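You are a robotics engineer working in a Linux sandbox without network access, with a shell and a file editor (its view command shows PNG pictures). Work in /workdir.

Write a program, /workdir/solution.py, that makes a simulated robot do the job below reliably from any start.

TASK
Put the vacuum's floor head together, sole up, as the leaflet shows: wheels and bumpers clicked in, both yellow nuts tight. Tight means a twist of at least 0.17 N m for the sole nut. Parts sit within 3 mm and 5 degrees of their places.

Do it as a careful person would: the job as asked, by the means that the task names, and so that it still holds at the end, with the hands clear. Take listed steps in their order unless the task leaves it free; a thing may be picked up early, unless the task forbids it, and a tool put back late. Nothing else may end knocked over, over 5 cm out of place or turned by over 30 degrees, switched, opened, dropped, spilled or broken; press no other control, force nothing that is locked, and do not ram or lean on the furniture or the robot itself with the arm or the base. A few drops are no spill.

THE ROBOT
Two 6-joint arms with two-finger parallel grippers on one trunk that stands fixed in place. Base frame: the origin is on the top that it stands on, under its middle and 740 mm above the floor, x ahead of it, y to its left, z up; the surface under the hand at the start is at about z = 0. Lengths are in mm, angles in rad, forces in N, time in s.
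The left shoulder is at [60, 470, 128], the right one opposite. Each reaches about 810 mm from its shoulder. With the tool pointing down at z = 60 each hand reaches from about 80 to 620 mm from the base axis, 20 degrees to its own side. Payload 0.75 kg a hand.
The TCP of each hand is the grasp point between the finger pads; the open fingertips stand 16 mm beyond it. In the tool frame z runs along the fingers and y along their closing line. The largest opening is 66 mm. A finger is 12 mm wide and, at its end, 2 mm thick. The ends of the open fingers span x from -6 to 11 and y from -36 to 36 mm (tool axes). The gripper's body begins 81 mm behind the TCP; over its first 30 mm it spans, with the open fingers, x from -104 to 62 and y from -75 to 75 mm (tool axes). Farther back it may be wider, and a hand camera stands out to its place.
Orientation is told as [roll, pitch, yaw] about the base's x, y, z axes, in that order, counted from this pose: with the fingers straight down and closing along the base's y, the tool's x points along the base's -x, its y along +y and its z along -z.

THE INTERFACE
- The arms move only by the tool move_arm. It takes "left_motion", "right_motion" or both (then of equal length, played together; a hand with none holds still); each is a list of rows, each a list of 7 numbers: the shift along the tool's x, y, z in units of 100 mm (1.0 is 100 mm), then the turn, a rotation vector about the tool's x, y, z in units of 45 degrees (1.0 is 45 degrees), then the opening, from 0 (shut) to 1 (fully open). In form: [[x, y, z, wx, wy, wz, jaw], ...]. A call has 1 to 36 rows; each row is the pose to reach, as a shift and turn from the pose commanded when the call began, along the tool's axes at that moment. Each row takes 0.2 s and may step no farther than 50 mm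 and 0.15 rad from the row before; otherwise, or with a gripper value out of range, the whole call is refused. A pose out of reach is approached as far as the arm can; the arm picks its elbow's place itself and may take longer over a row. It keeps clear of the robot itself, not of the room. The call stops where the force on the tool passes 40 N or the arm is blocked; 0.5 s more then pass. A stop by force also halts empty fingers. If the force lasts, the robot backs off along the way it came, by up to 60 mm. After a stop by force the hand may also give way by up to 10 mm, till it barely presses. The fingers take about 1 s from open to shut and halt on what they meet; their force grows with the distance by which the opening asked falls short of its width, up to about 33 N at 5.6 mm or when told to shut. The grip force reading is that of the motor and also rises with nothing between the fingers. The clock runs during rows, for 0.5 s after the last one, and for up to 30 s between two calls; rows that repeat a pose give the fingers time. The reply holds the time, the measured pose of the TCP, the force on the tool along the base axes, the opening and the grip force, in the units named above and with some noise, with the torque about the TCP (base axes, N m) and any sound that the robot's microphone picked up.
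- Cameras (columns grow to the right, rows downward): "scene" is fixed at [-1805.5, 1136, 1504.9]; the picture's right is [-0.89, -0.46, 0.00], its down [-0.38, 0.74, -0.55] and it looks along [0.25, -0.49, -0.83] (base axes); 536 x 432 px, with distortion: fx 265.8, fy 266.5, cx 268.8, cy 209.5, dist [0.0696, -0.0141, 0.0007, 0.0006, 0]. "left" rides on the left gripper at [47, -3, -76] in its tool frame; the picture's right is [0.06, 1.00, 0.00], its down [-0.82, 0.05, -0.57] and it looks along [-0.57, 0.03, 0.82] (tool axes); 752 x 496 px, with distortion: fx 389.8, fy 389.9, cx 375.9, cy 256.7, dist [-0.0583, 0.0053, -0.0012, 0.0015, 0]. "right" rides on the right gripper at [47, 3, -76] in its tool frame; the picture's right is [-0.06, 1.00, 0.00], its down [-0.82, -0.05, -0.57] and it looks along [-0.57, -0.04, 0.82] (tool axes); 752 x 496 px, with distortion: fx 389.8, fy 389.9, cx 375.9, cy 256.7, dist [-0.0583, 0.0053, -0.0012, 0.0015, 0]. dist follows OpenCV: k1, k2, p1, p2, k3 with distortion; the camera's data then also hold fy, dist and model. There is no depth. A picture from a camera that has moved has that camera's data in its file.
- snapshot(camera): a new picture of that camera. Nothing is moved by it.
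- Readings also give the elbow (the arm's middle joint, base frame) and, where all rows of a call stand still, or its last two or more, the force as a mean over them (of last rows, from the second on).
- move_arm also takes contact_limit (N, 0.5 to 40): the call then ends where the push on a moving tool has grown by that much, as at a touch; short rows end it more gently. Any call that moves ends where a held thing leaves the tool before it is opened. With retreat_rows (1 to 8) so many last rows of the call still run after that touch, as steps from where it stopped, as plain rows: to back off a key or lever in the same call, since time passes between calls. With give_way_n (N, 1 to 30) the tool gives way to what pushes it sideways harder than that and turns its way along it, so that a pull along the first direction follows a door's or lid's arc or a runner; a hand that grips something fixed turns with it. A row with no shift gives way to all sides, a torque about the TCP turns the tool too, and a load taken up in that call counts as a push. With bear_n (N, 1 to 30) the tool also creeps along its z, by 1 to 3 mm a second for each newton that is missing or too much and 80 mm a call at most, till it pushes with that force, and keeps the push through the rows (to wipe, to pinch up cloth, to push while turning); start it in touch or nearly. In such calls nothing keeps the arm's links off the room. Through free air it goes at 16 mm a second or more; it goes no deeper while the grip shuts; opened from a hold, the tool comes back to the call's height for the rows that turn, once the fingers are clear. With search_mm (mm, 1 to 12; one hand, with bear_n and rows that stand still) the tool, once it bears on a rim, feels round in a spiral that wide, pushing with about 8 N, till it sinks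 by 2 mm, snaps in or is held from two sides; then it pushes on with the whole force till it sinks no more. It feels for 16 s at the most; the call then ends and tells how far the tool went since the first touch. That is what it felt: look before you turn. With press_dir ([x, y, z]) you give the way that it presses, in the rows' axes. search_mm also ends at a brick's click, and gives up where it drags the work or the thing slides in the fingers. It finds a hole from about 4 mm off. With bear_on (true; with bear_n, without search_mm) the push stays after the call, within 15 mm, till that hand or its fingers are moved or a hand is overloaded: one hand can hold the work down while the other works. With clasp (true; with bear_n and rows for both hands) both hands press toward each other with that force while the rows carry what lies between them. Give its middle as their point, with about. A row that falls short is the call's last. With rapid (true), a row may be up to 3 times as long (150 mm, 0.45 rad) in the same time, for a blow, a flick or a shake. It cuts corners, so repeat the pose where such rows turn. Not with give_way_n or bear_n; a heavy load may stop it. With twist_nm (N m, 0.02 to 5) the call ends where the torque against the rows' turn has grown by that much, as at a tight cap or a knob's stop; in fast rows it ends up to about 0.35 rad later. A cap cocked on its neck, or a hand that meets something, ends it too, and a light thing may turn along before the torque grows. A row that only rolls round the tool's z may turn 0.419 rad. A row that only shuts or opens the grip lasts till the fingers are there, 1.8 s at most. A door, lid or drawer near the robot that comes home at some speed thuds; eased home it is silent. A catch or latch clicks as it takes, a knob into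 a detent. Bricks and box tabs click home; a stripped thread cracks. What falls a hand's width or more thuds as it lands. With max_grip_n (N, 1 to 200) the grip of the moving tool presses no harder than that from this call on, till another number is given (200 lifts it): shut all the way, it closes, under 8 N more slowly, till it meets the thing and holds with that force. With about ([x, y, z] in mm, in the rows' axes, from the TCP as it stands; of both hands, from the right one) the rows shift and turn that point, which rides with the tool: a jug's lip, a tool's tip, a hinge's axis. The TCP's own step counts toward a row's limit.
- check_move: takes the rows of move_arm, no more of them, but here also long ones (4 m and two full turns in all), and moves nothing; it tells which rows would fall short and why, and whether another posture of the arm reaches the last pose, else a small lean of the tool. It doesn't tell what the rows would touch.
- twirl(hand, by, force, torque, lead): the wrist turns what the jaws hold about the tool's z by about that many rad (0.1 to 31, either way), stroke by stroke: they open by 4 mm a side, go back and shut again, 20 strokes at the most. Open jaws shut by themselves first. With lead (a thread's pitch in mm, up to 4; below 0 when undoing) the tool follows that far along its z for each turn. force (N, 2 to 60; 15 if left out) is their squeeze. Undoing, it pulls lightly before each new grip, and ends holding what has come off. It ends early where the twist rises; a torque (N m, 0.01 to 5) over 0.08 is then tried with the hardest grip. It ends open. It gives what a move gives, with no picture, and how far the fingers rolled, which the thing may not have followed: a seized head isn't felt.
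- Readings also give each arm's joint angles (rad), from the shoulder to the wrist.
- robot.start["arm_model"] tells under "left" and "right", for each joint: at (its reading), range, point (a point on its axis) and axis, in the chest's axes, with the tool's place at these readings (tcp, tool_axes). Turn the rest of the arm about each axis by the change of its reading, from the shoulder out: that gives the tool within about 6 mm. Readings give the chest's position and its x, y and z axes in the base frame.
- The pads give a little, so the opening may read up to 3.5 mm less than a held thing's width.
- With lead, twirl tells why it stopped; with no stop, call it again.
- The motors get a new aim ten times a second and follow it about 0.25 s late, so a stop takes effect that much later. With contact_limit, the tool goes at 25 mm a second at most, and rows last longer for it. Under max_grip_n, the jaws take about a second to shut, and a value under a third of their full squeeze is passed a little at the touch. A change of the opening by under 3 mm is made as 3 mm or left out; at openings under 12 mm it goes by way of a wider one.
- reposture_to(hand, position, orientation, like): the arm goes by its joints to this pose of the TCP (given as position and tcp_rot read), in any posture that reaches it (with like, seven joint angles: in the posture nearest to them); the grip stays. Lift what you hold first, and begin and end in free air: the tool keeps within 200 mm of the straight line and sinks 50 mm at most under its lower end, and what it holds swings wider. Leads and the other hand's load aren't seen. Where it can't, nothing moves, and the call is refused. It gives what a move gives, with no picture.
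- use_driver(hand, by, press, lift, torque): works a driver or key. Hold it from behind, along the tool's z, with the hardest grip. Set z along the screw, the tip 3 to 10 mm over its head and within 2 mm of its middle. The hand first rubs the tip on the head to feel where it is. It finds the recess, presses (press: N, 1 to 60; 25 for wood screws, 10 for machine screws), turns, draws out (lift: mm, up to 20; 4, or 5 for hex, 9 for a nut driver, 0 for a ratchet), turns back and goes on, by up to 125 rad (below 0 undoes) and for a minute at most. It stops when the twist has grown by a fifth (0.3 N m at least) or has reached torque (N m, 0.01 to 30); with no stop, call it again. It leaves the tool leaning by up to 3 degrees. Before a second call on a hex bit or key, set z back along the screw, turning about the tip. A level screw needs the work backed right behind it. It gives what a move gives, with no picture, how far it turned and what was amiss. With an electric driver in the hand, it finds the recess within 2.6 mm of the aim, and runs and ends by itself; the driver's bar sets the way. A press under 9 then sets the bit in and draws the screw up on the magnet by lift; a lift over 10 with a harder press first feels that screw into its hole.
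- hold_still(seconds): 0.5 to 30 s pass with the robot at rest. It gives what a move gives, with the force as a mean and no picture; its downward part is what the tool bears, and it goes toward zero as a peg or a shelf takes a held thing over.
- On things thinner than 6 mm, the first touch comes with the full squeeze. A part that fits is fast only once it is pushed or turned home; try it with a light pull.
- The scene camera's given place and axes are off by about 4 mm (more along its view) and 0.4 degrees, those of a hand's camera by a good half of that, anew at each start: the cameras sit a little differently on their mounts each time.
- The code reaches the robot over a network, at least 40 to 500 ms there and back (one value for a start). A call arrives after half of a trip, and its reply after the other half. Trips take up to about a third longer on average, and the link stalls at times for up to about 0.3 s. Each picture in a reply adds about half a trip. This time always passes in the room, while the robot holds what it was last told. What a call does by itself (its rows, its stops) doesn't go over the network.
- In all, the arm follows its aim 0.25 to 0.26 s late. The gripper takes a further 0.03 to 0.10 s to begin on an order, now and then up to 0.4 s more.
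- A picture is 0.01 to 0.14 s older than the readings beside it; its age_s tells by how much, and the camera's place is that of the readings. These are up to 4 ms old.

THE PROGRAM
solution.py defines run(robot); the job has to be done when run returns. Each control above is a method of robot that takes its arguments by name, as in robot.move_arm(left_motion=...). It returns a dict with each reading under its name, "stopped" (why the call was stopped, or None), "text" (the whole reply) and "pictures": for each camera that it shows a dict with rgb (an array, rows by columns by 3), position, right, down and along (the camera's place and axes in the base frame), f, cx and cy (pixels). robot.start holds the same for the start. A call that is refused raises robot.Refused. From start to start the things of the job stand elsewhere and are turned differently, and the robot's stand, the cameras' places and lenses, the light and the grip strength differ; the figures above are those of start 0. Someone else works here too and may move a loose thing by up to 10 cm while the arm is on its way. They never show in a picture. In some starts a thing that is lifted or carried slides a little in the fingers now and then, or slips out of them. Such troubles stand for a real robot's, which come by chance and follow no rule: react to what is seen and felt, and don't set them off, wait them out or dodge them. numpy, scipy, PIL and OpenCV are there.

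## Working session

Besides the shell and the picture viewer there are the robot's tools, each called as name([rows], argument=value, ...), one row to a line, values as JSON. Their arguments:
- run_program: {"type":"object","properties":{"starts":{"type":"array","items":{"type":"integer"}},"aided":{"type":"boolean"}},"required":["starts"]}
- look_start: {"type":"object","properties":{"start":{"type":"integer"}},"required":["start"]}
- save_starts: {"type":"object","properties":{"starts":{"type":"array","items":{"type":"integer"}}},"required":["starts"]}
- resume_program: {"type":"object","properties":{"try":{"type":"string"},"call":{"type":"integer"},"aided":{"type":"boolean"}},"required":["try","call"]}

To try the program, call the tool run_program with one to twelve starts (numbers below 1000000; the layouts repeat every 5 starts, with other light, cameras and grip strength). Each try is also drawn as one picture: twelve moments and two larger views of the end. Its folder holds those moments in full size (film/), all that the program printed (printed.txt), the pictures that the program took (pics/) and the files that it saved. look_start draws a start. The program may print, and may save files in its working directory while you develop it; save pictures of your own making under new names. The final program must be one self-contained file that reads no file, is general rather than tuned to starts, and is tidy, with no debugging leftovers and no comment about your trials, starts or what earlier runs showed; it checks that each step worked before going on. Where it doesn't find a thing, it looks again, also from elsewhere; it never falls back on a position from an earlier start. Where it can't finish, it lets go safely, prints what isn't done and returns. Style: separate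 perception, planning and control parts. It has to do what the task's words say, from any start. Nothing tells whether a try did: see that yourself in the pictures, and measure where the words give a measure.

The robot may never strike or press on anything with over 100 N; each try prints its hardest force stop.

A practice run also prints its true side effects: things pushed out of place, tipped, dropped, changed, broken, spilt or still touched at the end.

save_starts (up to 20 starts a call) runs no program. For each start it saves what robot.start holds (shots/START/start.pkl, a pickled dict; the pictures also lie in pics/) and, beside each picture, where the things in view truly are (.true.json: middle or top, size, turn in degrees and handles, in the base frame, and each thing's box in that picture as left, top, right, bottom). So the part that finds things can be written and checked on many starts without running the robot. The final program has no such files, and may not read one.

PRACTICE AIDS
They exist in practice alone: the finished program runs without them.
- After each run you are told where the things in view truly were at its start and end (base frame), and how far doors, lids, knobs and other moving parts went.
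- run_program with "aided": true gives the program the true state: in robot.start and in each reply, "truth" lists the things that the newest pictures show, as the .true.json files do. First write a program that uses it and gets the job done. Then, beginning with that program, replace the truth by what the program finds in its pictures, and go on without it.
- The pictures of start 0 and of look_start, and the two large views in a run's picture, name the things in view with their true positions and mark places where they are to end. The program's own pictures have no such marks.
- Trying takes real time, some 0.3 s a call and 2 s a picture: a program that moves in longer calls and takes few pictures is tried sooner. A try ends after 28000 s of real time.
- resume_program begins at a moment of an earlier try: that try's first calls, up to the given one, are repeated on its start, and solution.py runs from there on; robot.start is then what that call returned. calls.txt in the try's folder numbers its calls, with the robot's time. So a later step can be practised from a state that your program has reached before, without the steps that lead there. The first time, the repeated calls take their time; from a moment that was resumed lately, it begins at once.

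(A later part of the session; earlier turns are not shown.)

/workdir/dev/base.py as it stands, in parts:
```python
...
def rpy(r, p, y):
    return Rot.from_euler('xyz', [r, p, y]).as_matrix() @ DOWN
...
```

```bash
cd /workdir; cat > dev/show.py <<'EOF'
import sys,pickle,cv2,numpy as np
def load(run):
    import glob
    return pickle.load(open(glob.glob(f'/workdir/runs/{int(run):03d}_*')[0]+'/log.pkl','rb'))
def grid(ims,cols):
    ims=list(ims)
    while len(ims)%cols: ims.append(np.zeros_like(ims[0]))
    return np.vstack([np.hstack(ims[i:i+cols]) for i in range(0,len(ims),cols)])
def bright(im,g=0.65): return (255*(im/255.)**g).astype(np.uint8)
if __name__=='__main__':
    L=load(sys.argv[1]); cols=int(sys.argv[2]); sc=float(sys.argv[3]); ims=[]
    for i in map(int,sys.argv[4:]):
        im=bright(np.ascontiguousarray(L[i]['pic']['rgb'][::-1,::-1,::-1]))
        im=cv2.resize(im,None,fx=sc,fy=sc,interpolation=cv2.INTER_AREA)
        cv2.putText(im,f"{i} {L[i]['tag']}",(4,14),0,0.45,(0,255,255),1); ims.append(im)
    cv2.imwrite('/workdir/v/a.png',grid(ims,cols))
EOF
python3 - <<'EOF'
import sys; sys.path.insert(0,'dev')
from show import *
L=load(5)
print([(i,l['tag']) for i,l in enumerate(L)])
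seen={}
for l in L:
    for t in l['truth']:
        if 'size' in t: seen[(t['name'],tuple(t['centre']))]={k:v for k,v in t.items() if k!='box'}
for v in seen.values(): print(v)
EOF
python3 dev/show.py 5 2 1 0 1 2 4 5 6
```

```text
[(0, 'shellR'), (1, 'shellR'), (2, 'shellR'), (3, 'shellR'), (4, 'shellR'), (5, 'shellR'), (6, 'shellR'), (7, 'shellR'), (8, 'shellR'), (9, 'shellR'), (10, 'shellR'), (11, 'plate'), (12, 'plate'), (13, 'plate'), (14, 'plate'), (15, 'plate'), (16, 'nut'), (17, 'nut'), (18, 'nut'), (19, 'bumper'), (20, 'plate'), (21, 'shellL'), (22, 'shellL'), (23, 'shellL'), (24, 'shellL'), (25, 'shellL'), (26, 'roll'), (27, 'roll'), (28, 'roll'), (29, 'wheel'), (30, 'wheel'), (31, 'wheel'), (32, 'wheel'), (33, 'block'), (34, 'block'), (35, 'block'), (36, 'block'), (37, 'roll'), (38, 'jaw'), (39, 'jaw'), (40, 'jaw'), (41, 'jaw'), (42, 'jaw')]
{'name': 'floor head shell', 'centre': [162.0, -5.0, 18.0], 'size': [260.0, 159.0, 36.0], 'yaw': -88.0, 'tilt': 0, 'foot_top_z': [0.0, 36.0]}
{'name': 'brush roll', 'centre': [141.0, 234.0, 26.0], 'size': [224.0, 31.0, 31.0], 'yaw': 3.0, 'tilt': 9, 'foot_top_z': [8.0, 44.0]}
{'name': 'sole plate', 'centre': [164.0, -252.0, 19.0], 'size': [260.0, 107.0, 22.0], 'yaw': 0.0, 'tilt': 0, 'foot_top_z': [8.0, 30.0]}
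{'name': 'rubber bumper', 'centre': [247.0, 318.0, 16.0], 'size': [48.0, 14.0, 24.0], 'yaw': -87.0, 'tilt': 0, 'foot_top_z': [4.0, 28.0]}
{'name': 'sole plate tray', 'centre': [164.0, -271.0, 11.0], 'size': [190.0, 290.0, 22.0], 'yaw': -90.0, 'tilt': 0, 'foot_top_z': [0.0, 22.0]}
{'name': 'brush roll tray', 'centre': [139.0, 278.0, 15.0], 'size': [170.0, 290.0, 29.0], 'yaw': -87.0, 'tilt': 0, 'foot_top_z': [0.0, 29.0]}
{'name': 'floor head leaflet', 'centre': [464.0, 52.0, 133.0], 'size': [420.0, 193.0, 265.0], 'yaw': -85.0, 'tilt': 0, 'foot_top_z': [0.0, 265.0]}
{'name': 'sole nut', 'centre': [224.0, -339.0, 11.0], 'size': [25.0, 25.0, 14.0], 'yaw': 90.0, 'tilt': 0, 'foot_top_z': [4.0, 18.0]}
{'name': 'hook tray', 'centre': [363.0, -67.0, -314.0], 'size': [170.0, 300.0, 12.0], 'yaw': -90.0, 'tilt': 0, 'foot_top_z': [-320.0, -308.0]}
{'name': 'bearing block', 'centre': [41.0, 329.0, 19.0], 'size': [12.0, 24.0, 29.0], 'yaw': -92.0, 'tilt': 0, 'foot_top_z': [4.0, 33.0]}
{'name': 'bearing block', 'centre': [43.0, 284.0, 19.0], 'size': [12.0, 24.0, 29.0], 'yaw': -82.0, 'tilt': 0, 'foot_top_z': [4.0, 33.0]}
{'name': 'rear wheel', 'centre': [116.0, 317.0, 26.0], 'size': [32.0, 36.0, 36.0], 'yaw': -87.0, 'tilt': 9, 'foot_top_z': [5.0, 47.0]}
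{'name': 'rear wheel', 'centre': [181.0, 320.0, 26.0], 'size': [32.0, 36.0, 36.0], 'yaw': -87.0, 'tilt': 9, 'foot_top_z': [5.0, 47.0]}
{'name': 'sole nut', 'centre': [144.0, -339.0, 11.0], 'size': [25.0, 25.0, 14.0], 'yaw': 90.0, 'tilt': 0, 'foot_top_z': [4.0, 18.0]}
{'name': 'rubber bumper', 'centre': [64.0, -339.0, 16.0], 'size': [48.0, 14.0, 24.0], 'yaw': 0.0, 'tilt': 0, 'foot_top_z': [4.0, 28.0]}
{'name': 'sole plate', 'centre': [162.0, -249.0, 19.0], 'size': [260.0, 107.0, 22.0], 'yaw': 1.0, 'tilt': 0, 'foot_top_z': [8.0, 30.0]}
{'name': 'roller tray', 'centre': [363.0, 117.0, -314.0], 'size': [170.0, 300.0, 12.0], 'yaw': -90.0, 'tilt': 0, 'foot_top_z': [-320.0, -308.0]}
```

View /workdir/v/a.png

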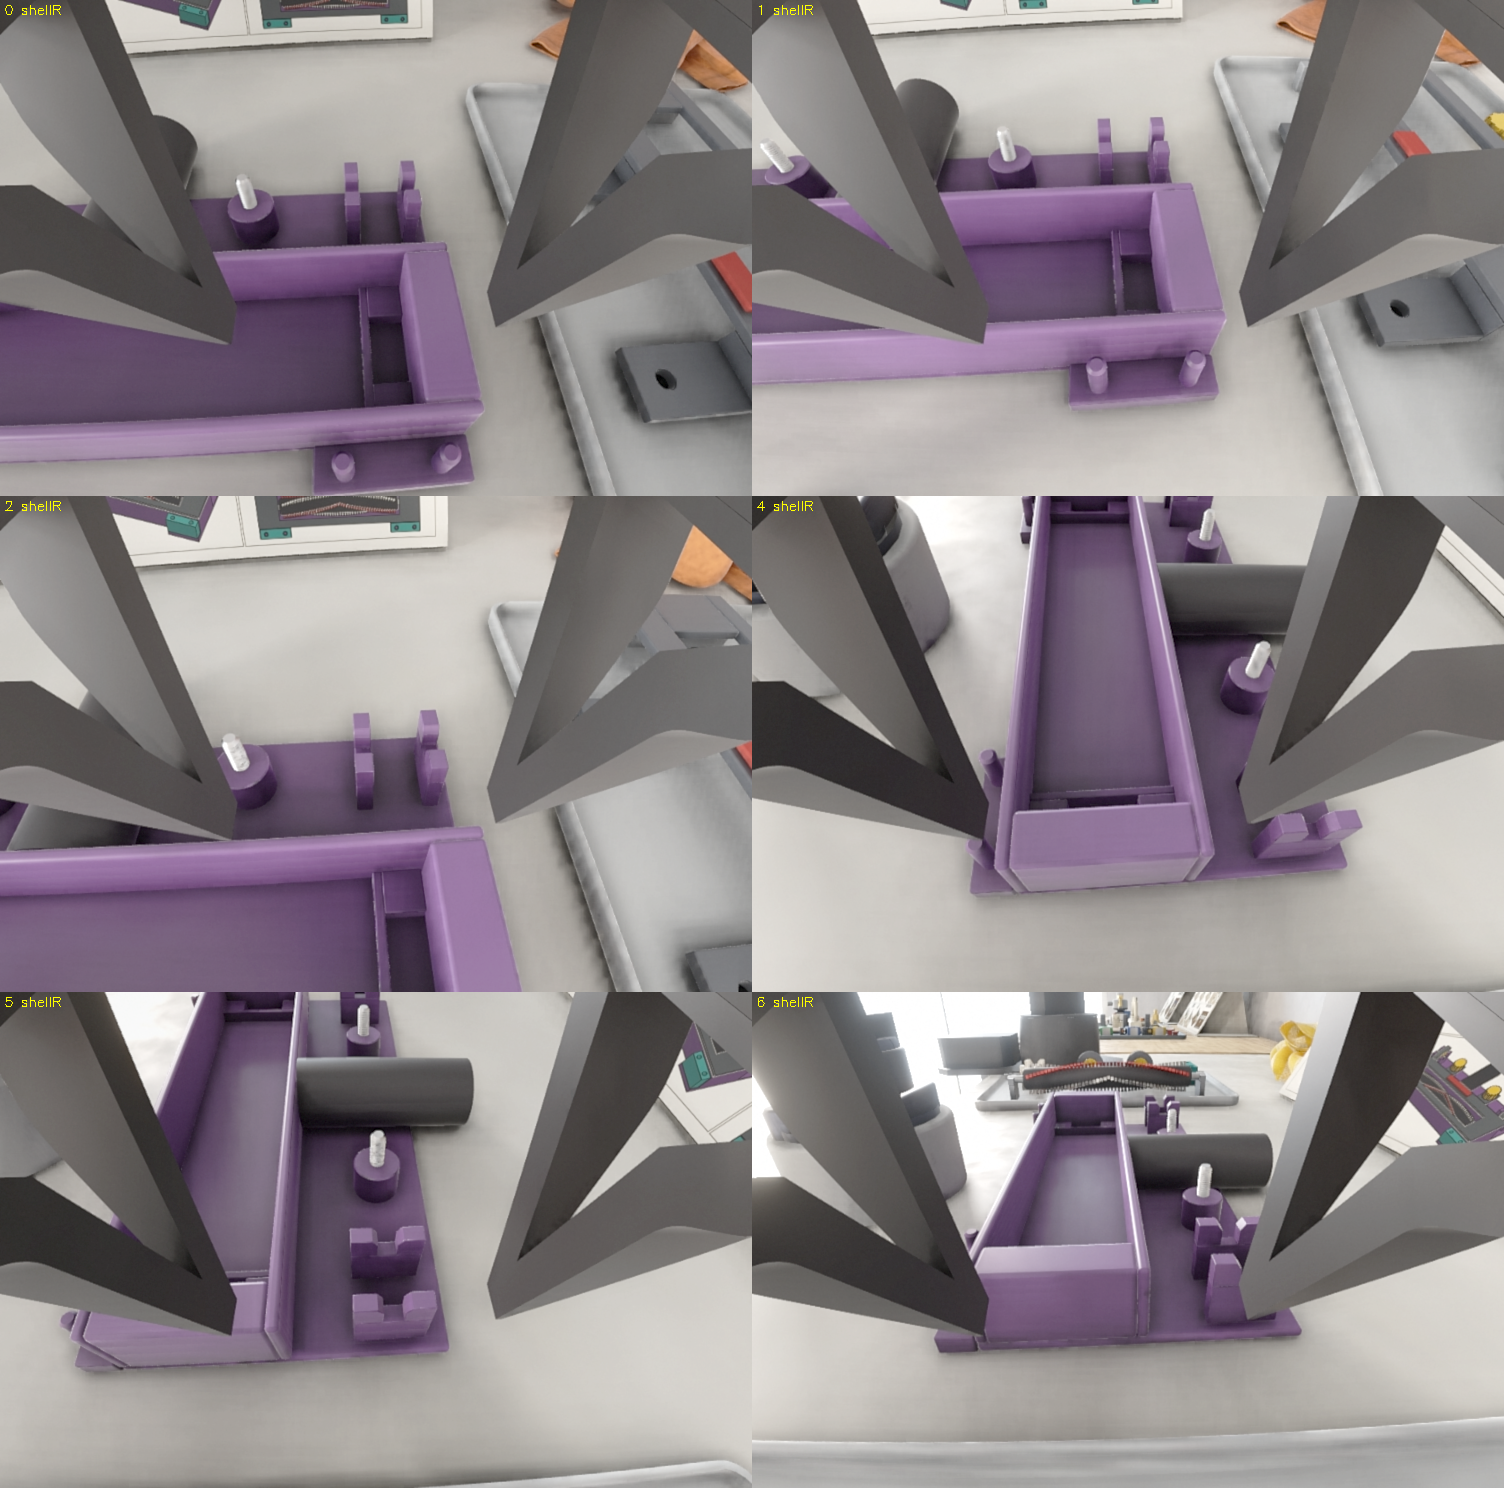

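```bash
cd /workdir; python3 - <<'EOF'
import sys; sys.path.insert(0,'dev')
from show import *
L=load(5)
ims=[]
for i in [14,17,18,19,26,27,29,30,31,32,33,34,35,36,37,42]:
    im=bright(np.ascontiguousarray(L[i]['pic']['rgb'][::-1,::-1,::-1]))[110:470,190:570].copy()
    cv2.putText(im,f"{i} {L[i]['tag']}",(4,14),0,0.45,(0,255,255),1); ims.append(im)
cv2.imwrite('v/a.png',grid(ims,4))
EOF
```

```text
(no output)
```

View /workdir/v/a.png

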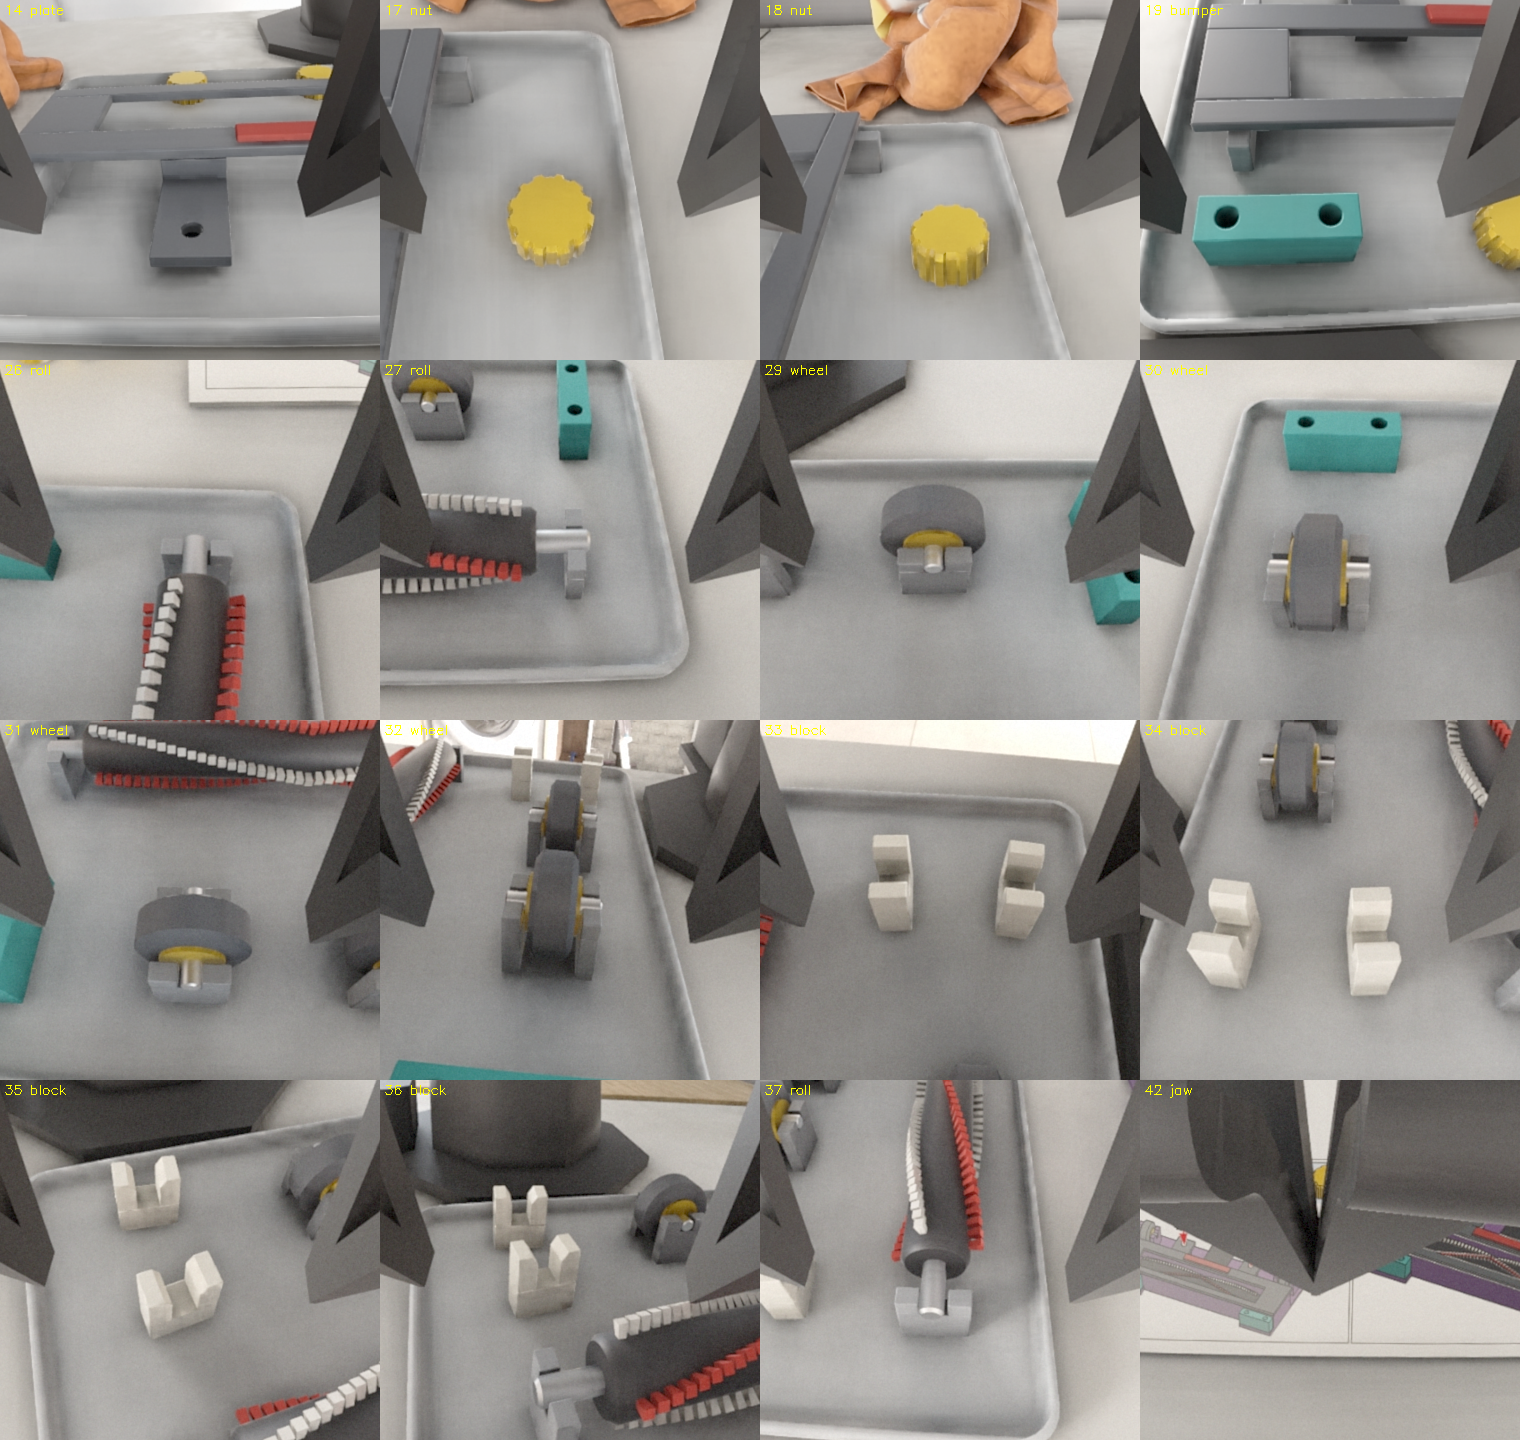

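```bash
cd /workdir; python3 dev/show.py 5 2 1 38 39 40 15; python3 - <<'EOF'
import sys; sys.path.insert(0,'dev')
from show import *
from base import *
np.set_printoptions(precision=3,suppress=True)
L=load(5)
for i in [0,5,38,39,40,41,42]:
    l=L[i]; s=l['side']; p=l['pic']; R=rpy(*l['read'][s+'_tcp_rot']); t=np.array(l['read'][s+'_position'])
    print(i,l['read'][s+'_finger_gap'],R.T@(p['position']-t),R.T@p['right'],R.T@p['down'],R.T@p['along'])
for k in range(10):
  d=pickle.load(open(f'shots/{k}/start.pkl','rb'))
  for s in ('left','right'):
    p=d['pictures'][s]; R=rpy(*d[s+'_tcp_rot']); t=np.array(d[s+'_position'])
    print(k,s,R.T@(p['position']-t),R.T@p['right'],R.T@p['along'])
EOF
```

```text
0 66.0 [ 47.738   2.781 -74.554] [-0.059  0.998 -0.   ] [-0.816 -0.048 -0.576] [-0.575 -0.034  0.818]
5 66.0 [ 47.08    2.689 -75.35 ] [-0.059  0.998 -0.   ] [-0.817 -0.048 -0.575] [-0.574 -0.034  0.818]
38 66.0 [ 47.784  -3.692 -75.849] [ 0.061  0.998 -0.   ] [-0.817  0.049 -0.575] [-0.574  0.035  0.818]
39 46.0 [ 47.799  -3.694 -75.385] [ 0.061  0.998 -0.   ] [-0.817  0.05  -0.575] [-0.574  0.035  0.818]
40 25.9 [ 47.923  -3.249 -75.483] [0.06  0.998 0.001] [-0.816  0.05  -0.575] [-0.574  0.034  0.818]
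41 13.0 [ 48.125  -3.574 -75.504] [0.06  0.998 0.001] [-0.816  0.049 -0.576] [-0.575  0.034  0.818]
42 0.0 [ 47.986  -3.349 -75.515] [0.061 0.998 0.   ] [-0.816  0.05  -0.576] [-0.575  0.035  0.818]
0 left [ 47.87   -3.618 -75.481] [0.061 0.998 0.001] [-0.573  0.035  0.819]
0 right [ 47.212   3.083 -75.314] [-0.06   0.998  0.002] [-0.574 -0.036  0.818]
1 left [ 47.782  -4.122 -75.595] [ 0.061  0.998 -0.002] [-0.574  0.036  0.818]
1 right [ 47.411   2.936 -75.118] [-0.061  0.998 -0.002] [-0.573 -0.033  0.819]
2 left [ 47.228  -4.273 -75.303] [ 0.059  0.998 -0.   ] [-0.573  0.034  0.819]
2 right [ 47.111   2.986 -75.013] [-0.062  0.998  0.001] [-0.572 -0.036  0.819]
3 left [ 47.029  -4.272 -75.404] [ 0.059  0.998 -0.001] [-0.573  0.035  0.819]
3 right [ 47.326   2.5   -75.006] [-0.06   0.998 -0.   ] [-0.573 -0.034  0.819]
4 left [ 48.027  -1.974 -75.181] [ 0.06   0.998 -0.   ] [-0.574  0.035  0.818]
4 right [ 46.916   3.336 -75.319] [-0.06   0.998  0.001] [-0.574 -0.035  0.818]
5 left [ 45.651  -2.688 -75.459] [ 0.061  0.998 -0.   ] [-0.573  0.035  0.818]
5 right [ 47.048   2.69  -75.271] [-0.06   0.998  0.001] [-0.574 -0.035  0.818]
6 left [ 46.059  -1.749 -75.647] [0.06  0.998 0.002] [-0.574  0.033  0.819]
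6 right [ 46.527   2.347 -75.216] [-0.059  0.998  0.001] [-0.573 -0.035  0.819]
7 left [ 47.38   -1.923 -75.387] [ 0.06   0.998 -0.001] [-0.574  0.035  0.818]
7 right [ 46.468   3.093 -74.927] [-0.059  0.998 -0.   ] [-0.574 -0.034  0.818]
8 left [ 47.857  -1.574 -75.43 ] [0.06  0.998 0.   ] [-0.575  0.034  0.817]
8 right [ 46.625   3.251 -74.928] [-0.059  0.998  0.001] [-0.575 -0.034  0.818]
9 left [ 47.131  -1.23  -75.279] [ 0.058  0.998 -0.   ] [-0.575  0.033  0.817]
9 right [ 46.418   2.843 -74.924] [-0.061  0.998 -0.   ] [-0.576 -0.035  0.817]
```

View /workdir/v/a.png

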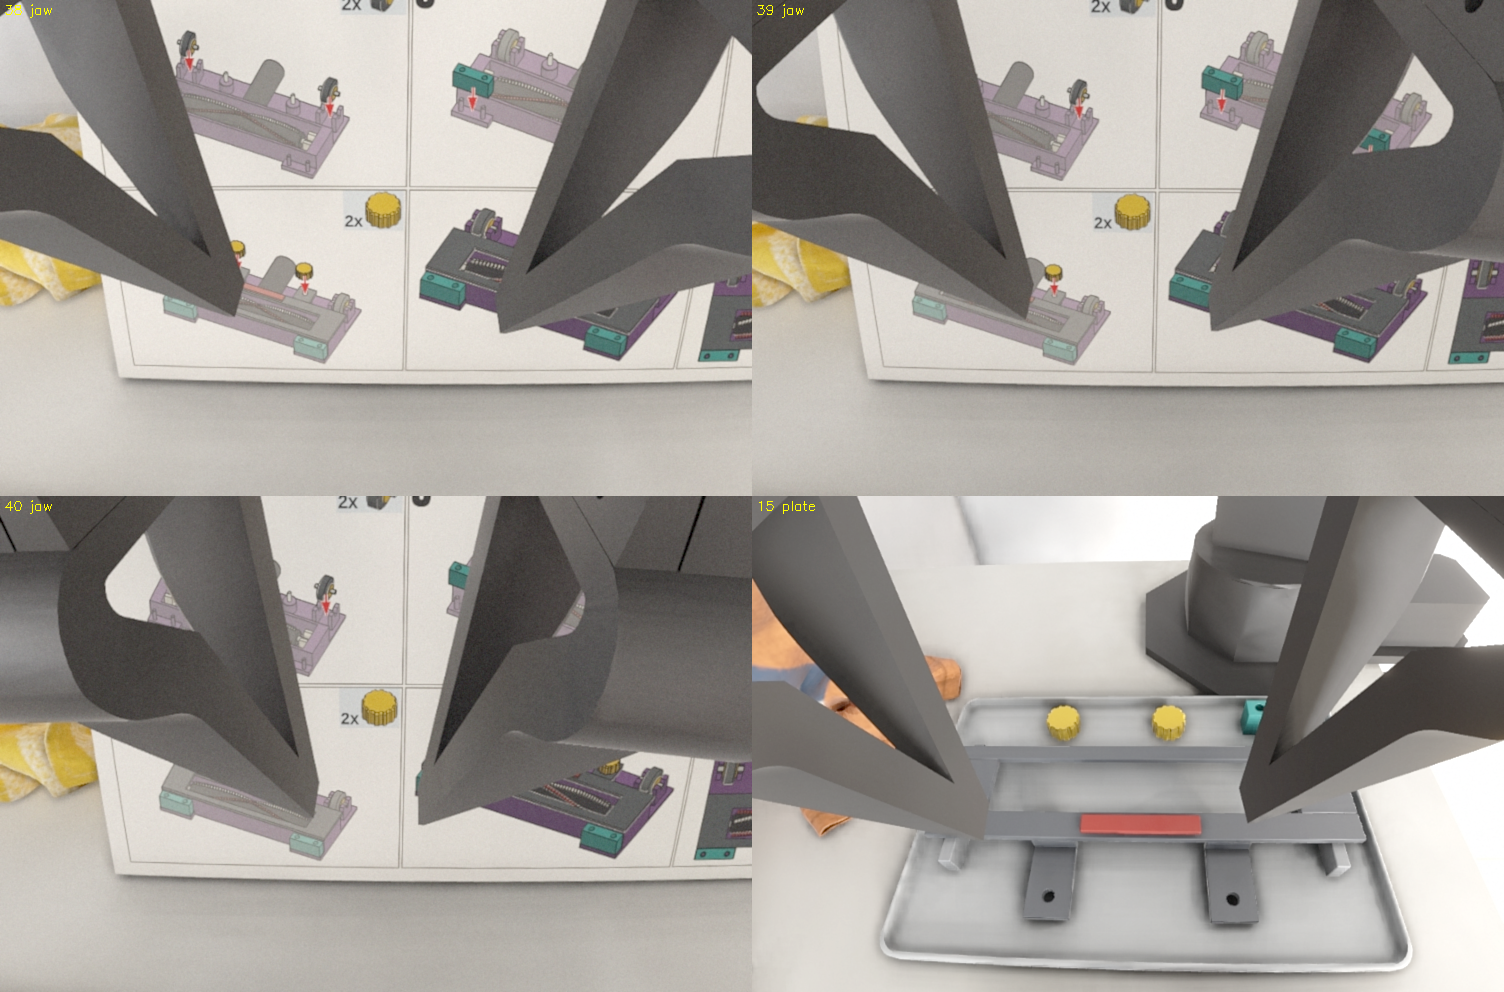

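```bash
cd /workdir; mkdir -p src; cat > src/a_geometry.py <<'EOF'
import numpy as np
import cv2
from scipy.spatial import ConvexHull
from scipy.spatial.transform import Rotation


# ======================================================================================
# Geometry: poses are 4 x 4 matrices, lengths are in mm
# ======================================================================================

DEG = np.pi / 180
EX, EY, EZ = np.eye(3)
FINGERS_DOWN = np.diag([-1.0, 1.0, -1.0])


def unit(v):
    v = np.asarray(v, float)
    return v / np.maximum(np.linalg.norm(v, axis=-1, keepdims=True), 1e-12)


def wrap(angle, period=2 * np.pi):
    return (angle + period / 2) % period - period / 2


def turn(vector):
    return Rotation.from_rotvec(vector).as_matrix()


def turn_vector(matrix):
    return Rotation.from_matrix(matrix[:3, :3]).as_rotvec()


def pose(position=(0, 0, 0), axes=None):
    result = np.eye(4)
    result[:3, 3] = position
    if axes is not None:
        result[:3, :3] = axes
    return result


def flat_pose(x, y, z, yaw=0.0):
    return pose((x, y, z), turn(EZ * yaw))


def inverse(a):
    return pose(-a[:3, :3].T @ a[:3, 3], a[:3, :3].T)


def apply(a, points):
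    return np.asarray(points, float) @ a[:3, :3].T + a[:3, 3]


def heading(a):
    return np.arctan2(a[1, 0], a[0, 0])


def nudged(a, step):
    """The pose a, shifted by step[:3] and turned by step[3:] in its own axes."""
    return a @ pose(step[:3], turn(step[3:]))


def offset(a, b):
    """The step that nudges a to b."""
    between = inverse(a) @ b
    return np.r_[between[:3, 3], turn_vector(between)]


def angle_between(u, v):
    return np.arccos(np.clip(unit(u) @ unit(v), -1, 1))


class Solid:
    """A convex body, given by its corners."""

    def __init__(self, corners, outlined=True):
        self.corners = np.asarray(corners, float)
        self.outlined = outlined
        hull = ConvexHull(self.corners)
        self.planes = np.unique(hull.equations.round(5), axis=0)
        self.middle = (self.corners.min(0) + self.corners.max(0)) / 2
        self.radius = np.linalg.norm(self.corners - self.middle, axis=1).max()
        self.edges = []
        for face, neighbours in enumerate(hull.neighbors):
            for k, other in enumerate(neighbours):
                normals = hull.equations[[face, other], :3]
                if other > face and normals[0] @ normals[1] < 0.9999:
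                    self.edges.append((np.delete(hull.simplices[face], k), normals))

    def contains(self, points):
        return (points @ self.planes[:, :3].T + self.planes[:, 3]).max(-1) < 0

    def entry(self, eye, rays):
        """How far along each unit ray the body is met; infinite where it is missed."""
        result = np.full(len(rays), np.inf)
        to_middle = self.middle - eye
        close = np.flatnonzero(to_middle @ to_middle - (rays @ to_middle) ** 2 < self.radius ** 2)
        if len(close):
            rate = rays[close] @ self.planes[:, :3].T
            rate[np.abs(rate) < 1e-9] = 1e-9
            reach = -(self.planes[:, :3] @ eye + self.planes[:, 3]) / rate
            enter = np.where(rate < 0, reach, 0).max(1)
            leave = np.where(rate > 0, reach, np.inf).min(1)
            result[close] = np.where(leave - enter > 0.05, enter, np.inf)
        return result


def box(xs, ys, zs, **options):
    return Solid([(x, y, z) for x in xs for y in ys for z in zs], **options)


def slab(xs, outline, **options):
    """A convex outline in y and z, drawn out along x."""
    return Solid([(x, y, z) for x in xs for y, z in outline], **options)


def ring(centre, radius, axis=2, sides=24):
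    angles = np.arange(sides) * 2 * np.pi / sides
    u, v = np.eye(3)[(axis + 1) % 3], np.eye(3)[(axis + 2) % 3]
    return np.asarray(centre, float) + radius * (np.outer(np.cos(angles), u) + np.outer(np.sin(angles), v))


def turned(centre, profile, axis=2, sides=24, **options):
    """A round body; the profile lists (place along the axis, radius)."""
    rings = [ring(np.asarray(centre) + np.eye(3)[axis] * at, r, axis, sides) for at, r in profile]
    return Solid(np.vstack(rings), **options)


class Shape:
    """A rigid thing made of convex bodies, with points along the edges that a camera can see."""

    def __init__(self, solids, holes=()):
        self.solids = solids
        rows = []
        for solid in solids:
            if solid.outlined:
                for ends, normals in solid.edges:
                    rows += self._samples(*solid.corners[ends], normals)
        for centre, radius, normal in holes:
            rim = ring(centre, radius, sides=16)
            for a, b in zip(rim, np.roll(rim, 1, axis=0)):
                rows += self._samples(a, b, [normal, normal])
        rows = np.array(rows).reshape(-1, 13)
        rows = rows[self._exposed(rows)]
        self.points, self.tangents, self.lengths = rows[:, :3], rows[:, 3:6], rows[:, 12]
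        self.normals = rows[:, 6:12].reshape(-1, 2, 3)
        bend = (self.normals[:, 0] * self.normals[:, 1]).sum(1)
        self.rounded = (bend > np.cos(24 * DEG)) & (bend < 0.9999)
        self.corners = np.vstack([solid.corners for solid in solids])

    @staticmethod
    def _samples(a, b, normals):
        length = np.linalg.norm(b - a)
        count = max(1, round(length / np.clip(length / 16, 1.2, 3.0)))
        return [np.r_[a + (b - a) * (k + 0.5) / count, (b - a) / length, normals[0], normals[1], length / count]
                for k in range(count)]

    def _exposed(self, rows):
        """Which edge points are neither buried nor on a seam between flush faces."""
        points, tangents, first = rows[:, :3], rows[:, 3:6], rows[:, 6:9]
        second = np.cross(tangents, first)
        filled = np.zeros(len(rows))
        for angle in (np.arange(16) + 0.5) * np.pi / 8:
            probes = points + 0.15 * (np.cos(angle) * first + np.sin(angle) * second)
            filled += np.any([solid.contains(probes) for solid in self.solids], axis=0)
        is_hole = (first * rows[:, 9:12]).sum(1) > 0.9999
        alone = ~np.any([solid.contains(points + 0.1 * (first + rows[:, 9:12])) for solid in self.solids], axis=0)
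        is_round = ((first * rows[:, 9:12]).sum(1) > np.cos(40 * DEG)) & alone
        return is_hole | is_round | ((filled != 8) & (filled < 15))

    def entry(self, eye, rays):
        return np.min([solid.entry(eye, rays) for solid in self.solids], axis=0)

    def hides(self, eye, points):
        """Which of the points lie behind this shape; all in the shape's own axes."""
        distance = np.linalg.norm(points - eye, axis=1)
        return self.entry(eye, unit(points - eye)) < distance - 0.6

    def seen_from(self, eye):
        """Indices of the edge points that show from this place."""
        facing = np.einsum("nkj,nj->nk", self.normals, eye - self.points) > 0
        chosen = np.flatnonzero(np.where(self.rounded, facing[:, 0] != facing[:, 1], facing.any(1)))
        return chosen[~self.hides(eye, self.points[chosen])]


EOF
cat > dev/tri.py <<'EOF'
import sys; sys.path.insert(0,'/workdir/dev'); sys.path.insert(0,'/workdir/src')
from show import *
from a_geometry import *
from base import rpy
from scipy.optimize import least_squares
np.set_printoptions(precision=2,suppress=True,linewidth=170)
def Kd(p): return np.array([[p['f'],0,p['cx']],[0,p['fy'],p['cy']],[0,0,1.]]), np.array(p['dist'],float)
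def camT(p):
    U,_,V=np.linalg.svd(np.c_[p['right'],p['down'],p['along']]); return pose(p['position'],U@V)
def norm(p,xy):  # rotated px -> normalized
    K,d=Kd(p); return cv2.undistortPoints(np.array([[[751.-xy[0],495.-xy[1]]]]),K,d)[0,0]
def toolT(l): s=l['side']; return pose(l['read'][s+'_position'],rpy(*l['read'][s+'_tcp_rot']))
def tri(obs):
    A=np.zeros((3,3));b=np.zeros(3)
    for T,n in obs:
        d=unit(T[:3,:3]@np.r_[n,1]); M=np.eye(3)-np.outer(d,d); A+=M; b+=M@T[:3,3]
    return np.linalg.solve(A,b)
EOF
python3 - <<'EOF'
import sys; sys.path.insert(0,'/workdir/dev')
from tri import *
L=load(5); p=L[38]['pic']; M=inverse(toolT(L[38]))@camT(p)
for s,pts in ((1,[((235,317),(315,323)),((244,282),(319,287)),((49,133),(197,136)),((210,254),(296,259)),((30,211),(183,217))]),(-1,[((502,334),(421,329)),((496,298),(419,294)),((676,160),(514,149)),((530,272),(440,268)),((680,243),(521,236))])):
    for a,b in pts:
        print(s,tri([(pose((0,-s*33,0))@M,norm(p,a)),(pose((0,-s*12.95,0))@M,norm(p,b))]))
# shell
obs={0:dict(wf=(481,402),wr=(444,244),lfl=(314,487),lfr=(472,478),p1=(343,462),p2=(450,453),st=(243,179),bo=(251,206),pk1=(360,289),pk2=(371,317),pk3=(373,383),e1=(402,252),e2=(416,400),f1=(351,164),f2=(407,162)),
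1:dict(wf=(470,312),wr=(438,184),lfl=(318,400),lfr=(465,392),p1=(344,365),p2=(445,358),st=(252,130),bo=(258,158),st2=(17,146),pk1=(361,232),pk2=(370,256),e1=(398,191),e2=(413,311),f1=(352,120),f2=(405,118)),
4:dict(lfr=(219,391),pr=(593,363),wf=(245,364),wr=(462,353),p1=(236,260),p2=(224,349),st=(510,153),bo=(497,182),st2=(457,16),e1=(437,307),e2=(262,316)),
5:dict(lfr=(76,370),pr=(447,352),st=(378,144),st2=(363,16),wr=(280,342),bo=(377,172),f1=(424,240),f2=(435,305),e1=(265,289)),
6:dict(lfr=(184,352),pr=(549,338),wr=(396,274),st=(453,173),bo=(451,203),e1=(379,251))}
names=sorted({k for o in obs.values() for k in o})
S=flat_pose(124,-6.3,0,-88*DEG)
C0={i:inverse(S)@camT(L[i]['pic']) for i in obs}
P0=[tri([(C0[i],norm(L[i]['pic'],o[k])) for i,o in obs.items() if k in o]) for k in names]
def res(x):
    P=dict(zip(names,x[:3*len(names)].reshape(-1,3))); d=x[3*len(names):].reshape(-1,6); r=[]
    for (i,o),e in zip(obs.items(),d):
        T=inverse(nudged(C0[i],e)); r+=list(e[:3]/30)+list(e[3:]/0.2)
        for k,xy in o.items():
            q=apply(T,P[k]); r+=list((q[:2]/q[2]-norm(L[i]['pic'],xy))*390)
    r+=[5*v for v in (P['wf'][0]-130,P['wr'][0]-130,P['lfr'][0]-130,P['pr'][0]-130,P['wf'][1]+P['wr'][1],P['wf'][2]-P['wr'][2],P['st'][0]+P['st2'][0],P['st'][1]-P['st2'][1],P['st'][2]-P['st2'][2],P['pr'][2]-3,P['lfl'][2]-P['lfr'][2])]
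    return r
s=least_squares(res,np.r_[np.ravel(P0),np.zeros(6*len(obs))],loss='soft_l1')
for k,q in zip(names,s.x[:3*len(names)].reshape(-1,3)): print(k,q)
print(s.x[3*len(names):].reshape(-1,6)*[1,1,1,57.3,57.3,57.3],np.std(s.fun))
EOF
```

```text
1 [10.95  0.32 13.73]
1 [ 0.58  0.93 14.69]
1 [ 11.62   7.56 -44.37]
1 [ 2.15  4.06 -1.2 ]
1 [ 21.01   7.75 -40.04]
-1 [10.39  0.17 15.64]
-1 [ 0.83  0.68 15.33]
-1 [ 11.58  -5.23 -44.17]
-1 [ 2.68 -2.43 -1.42]
-1 [ 19.34  -6.87 -37.48]
bo [52.55 66.21 17.78]
e1 [114.92  24.99  30.28]
e2 [113.21 -26.36  26.65]
f1 [97.8  77.99 30.19]
f2 [123.04  77.65  30.54]
lfl [ 81.79 -41.79   1.21]
lfr [130.07 -42.99   1.22]
p1 [ 91.41 -38.68  19.02]
p2 [121.65 -38.66  18.56]
pk1 [99.13 26.01  7.14]
pk2 [102.53  13.89   5.37]
pk3 [ 98.07 -52.98 109.91]
pr [129.89  87.47   3.  ]
st [53.17 65.15 34.31]
st2 [-53.17  65.2   34.31]
wf [129.89 -29.56  29.94]
wr [130.16  29.56  29.92]
[[ -6.33 -10.55   5.73  -6.24   0.56  -1.19]
 [ -7.48 -10.99   8.31  -6.19   1.06  -1.07]
 [  1.46  -1.53   3.26   0.59  -3.63  -3.83]
 [  1.91   0.39   1.34   0.98  -3.63  -3.62]
 [ -2.36  -2.34   2.04   1.1    0.13  -3.  ]] 1.2532297508762291
```

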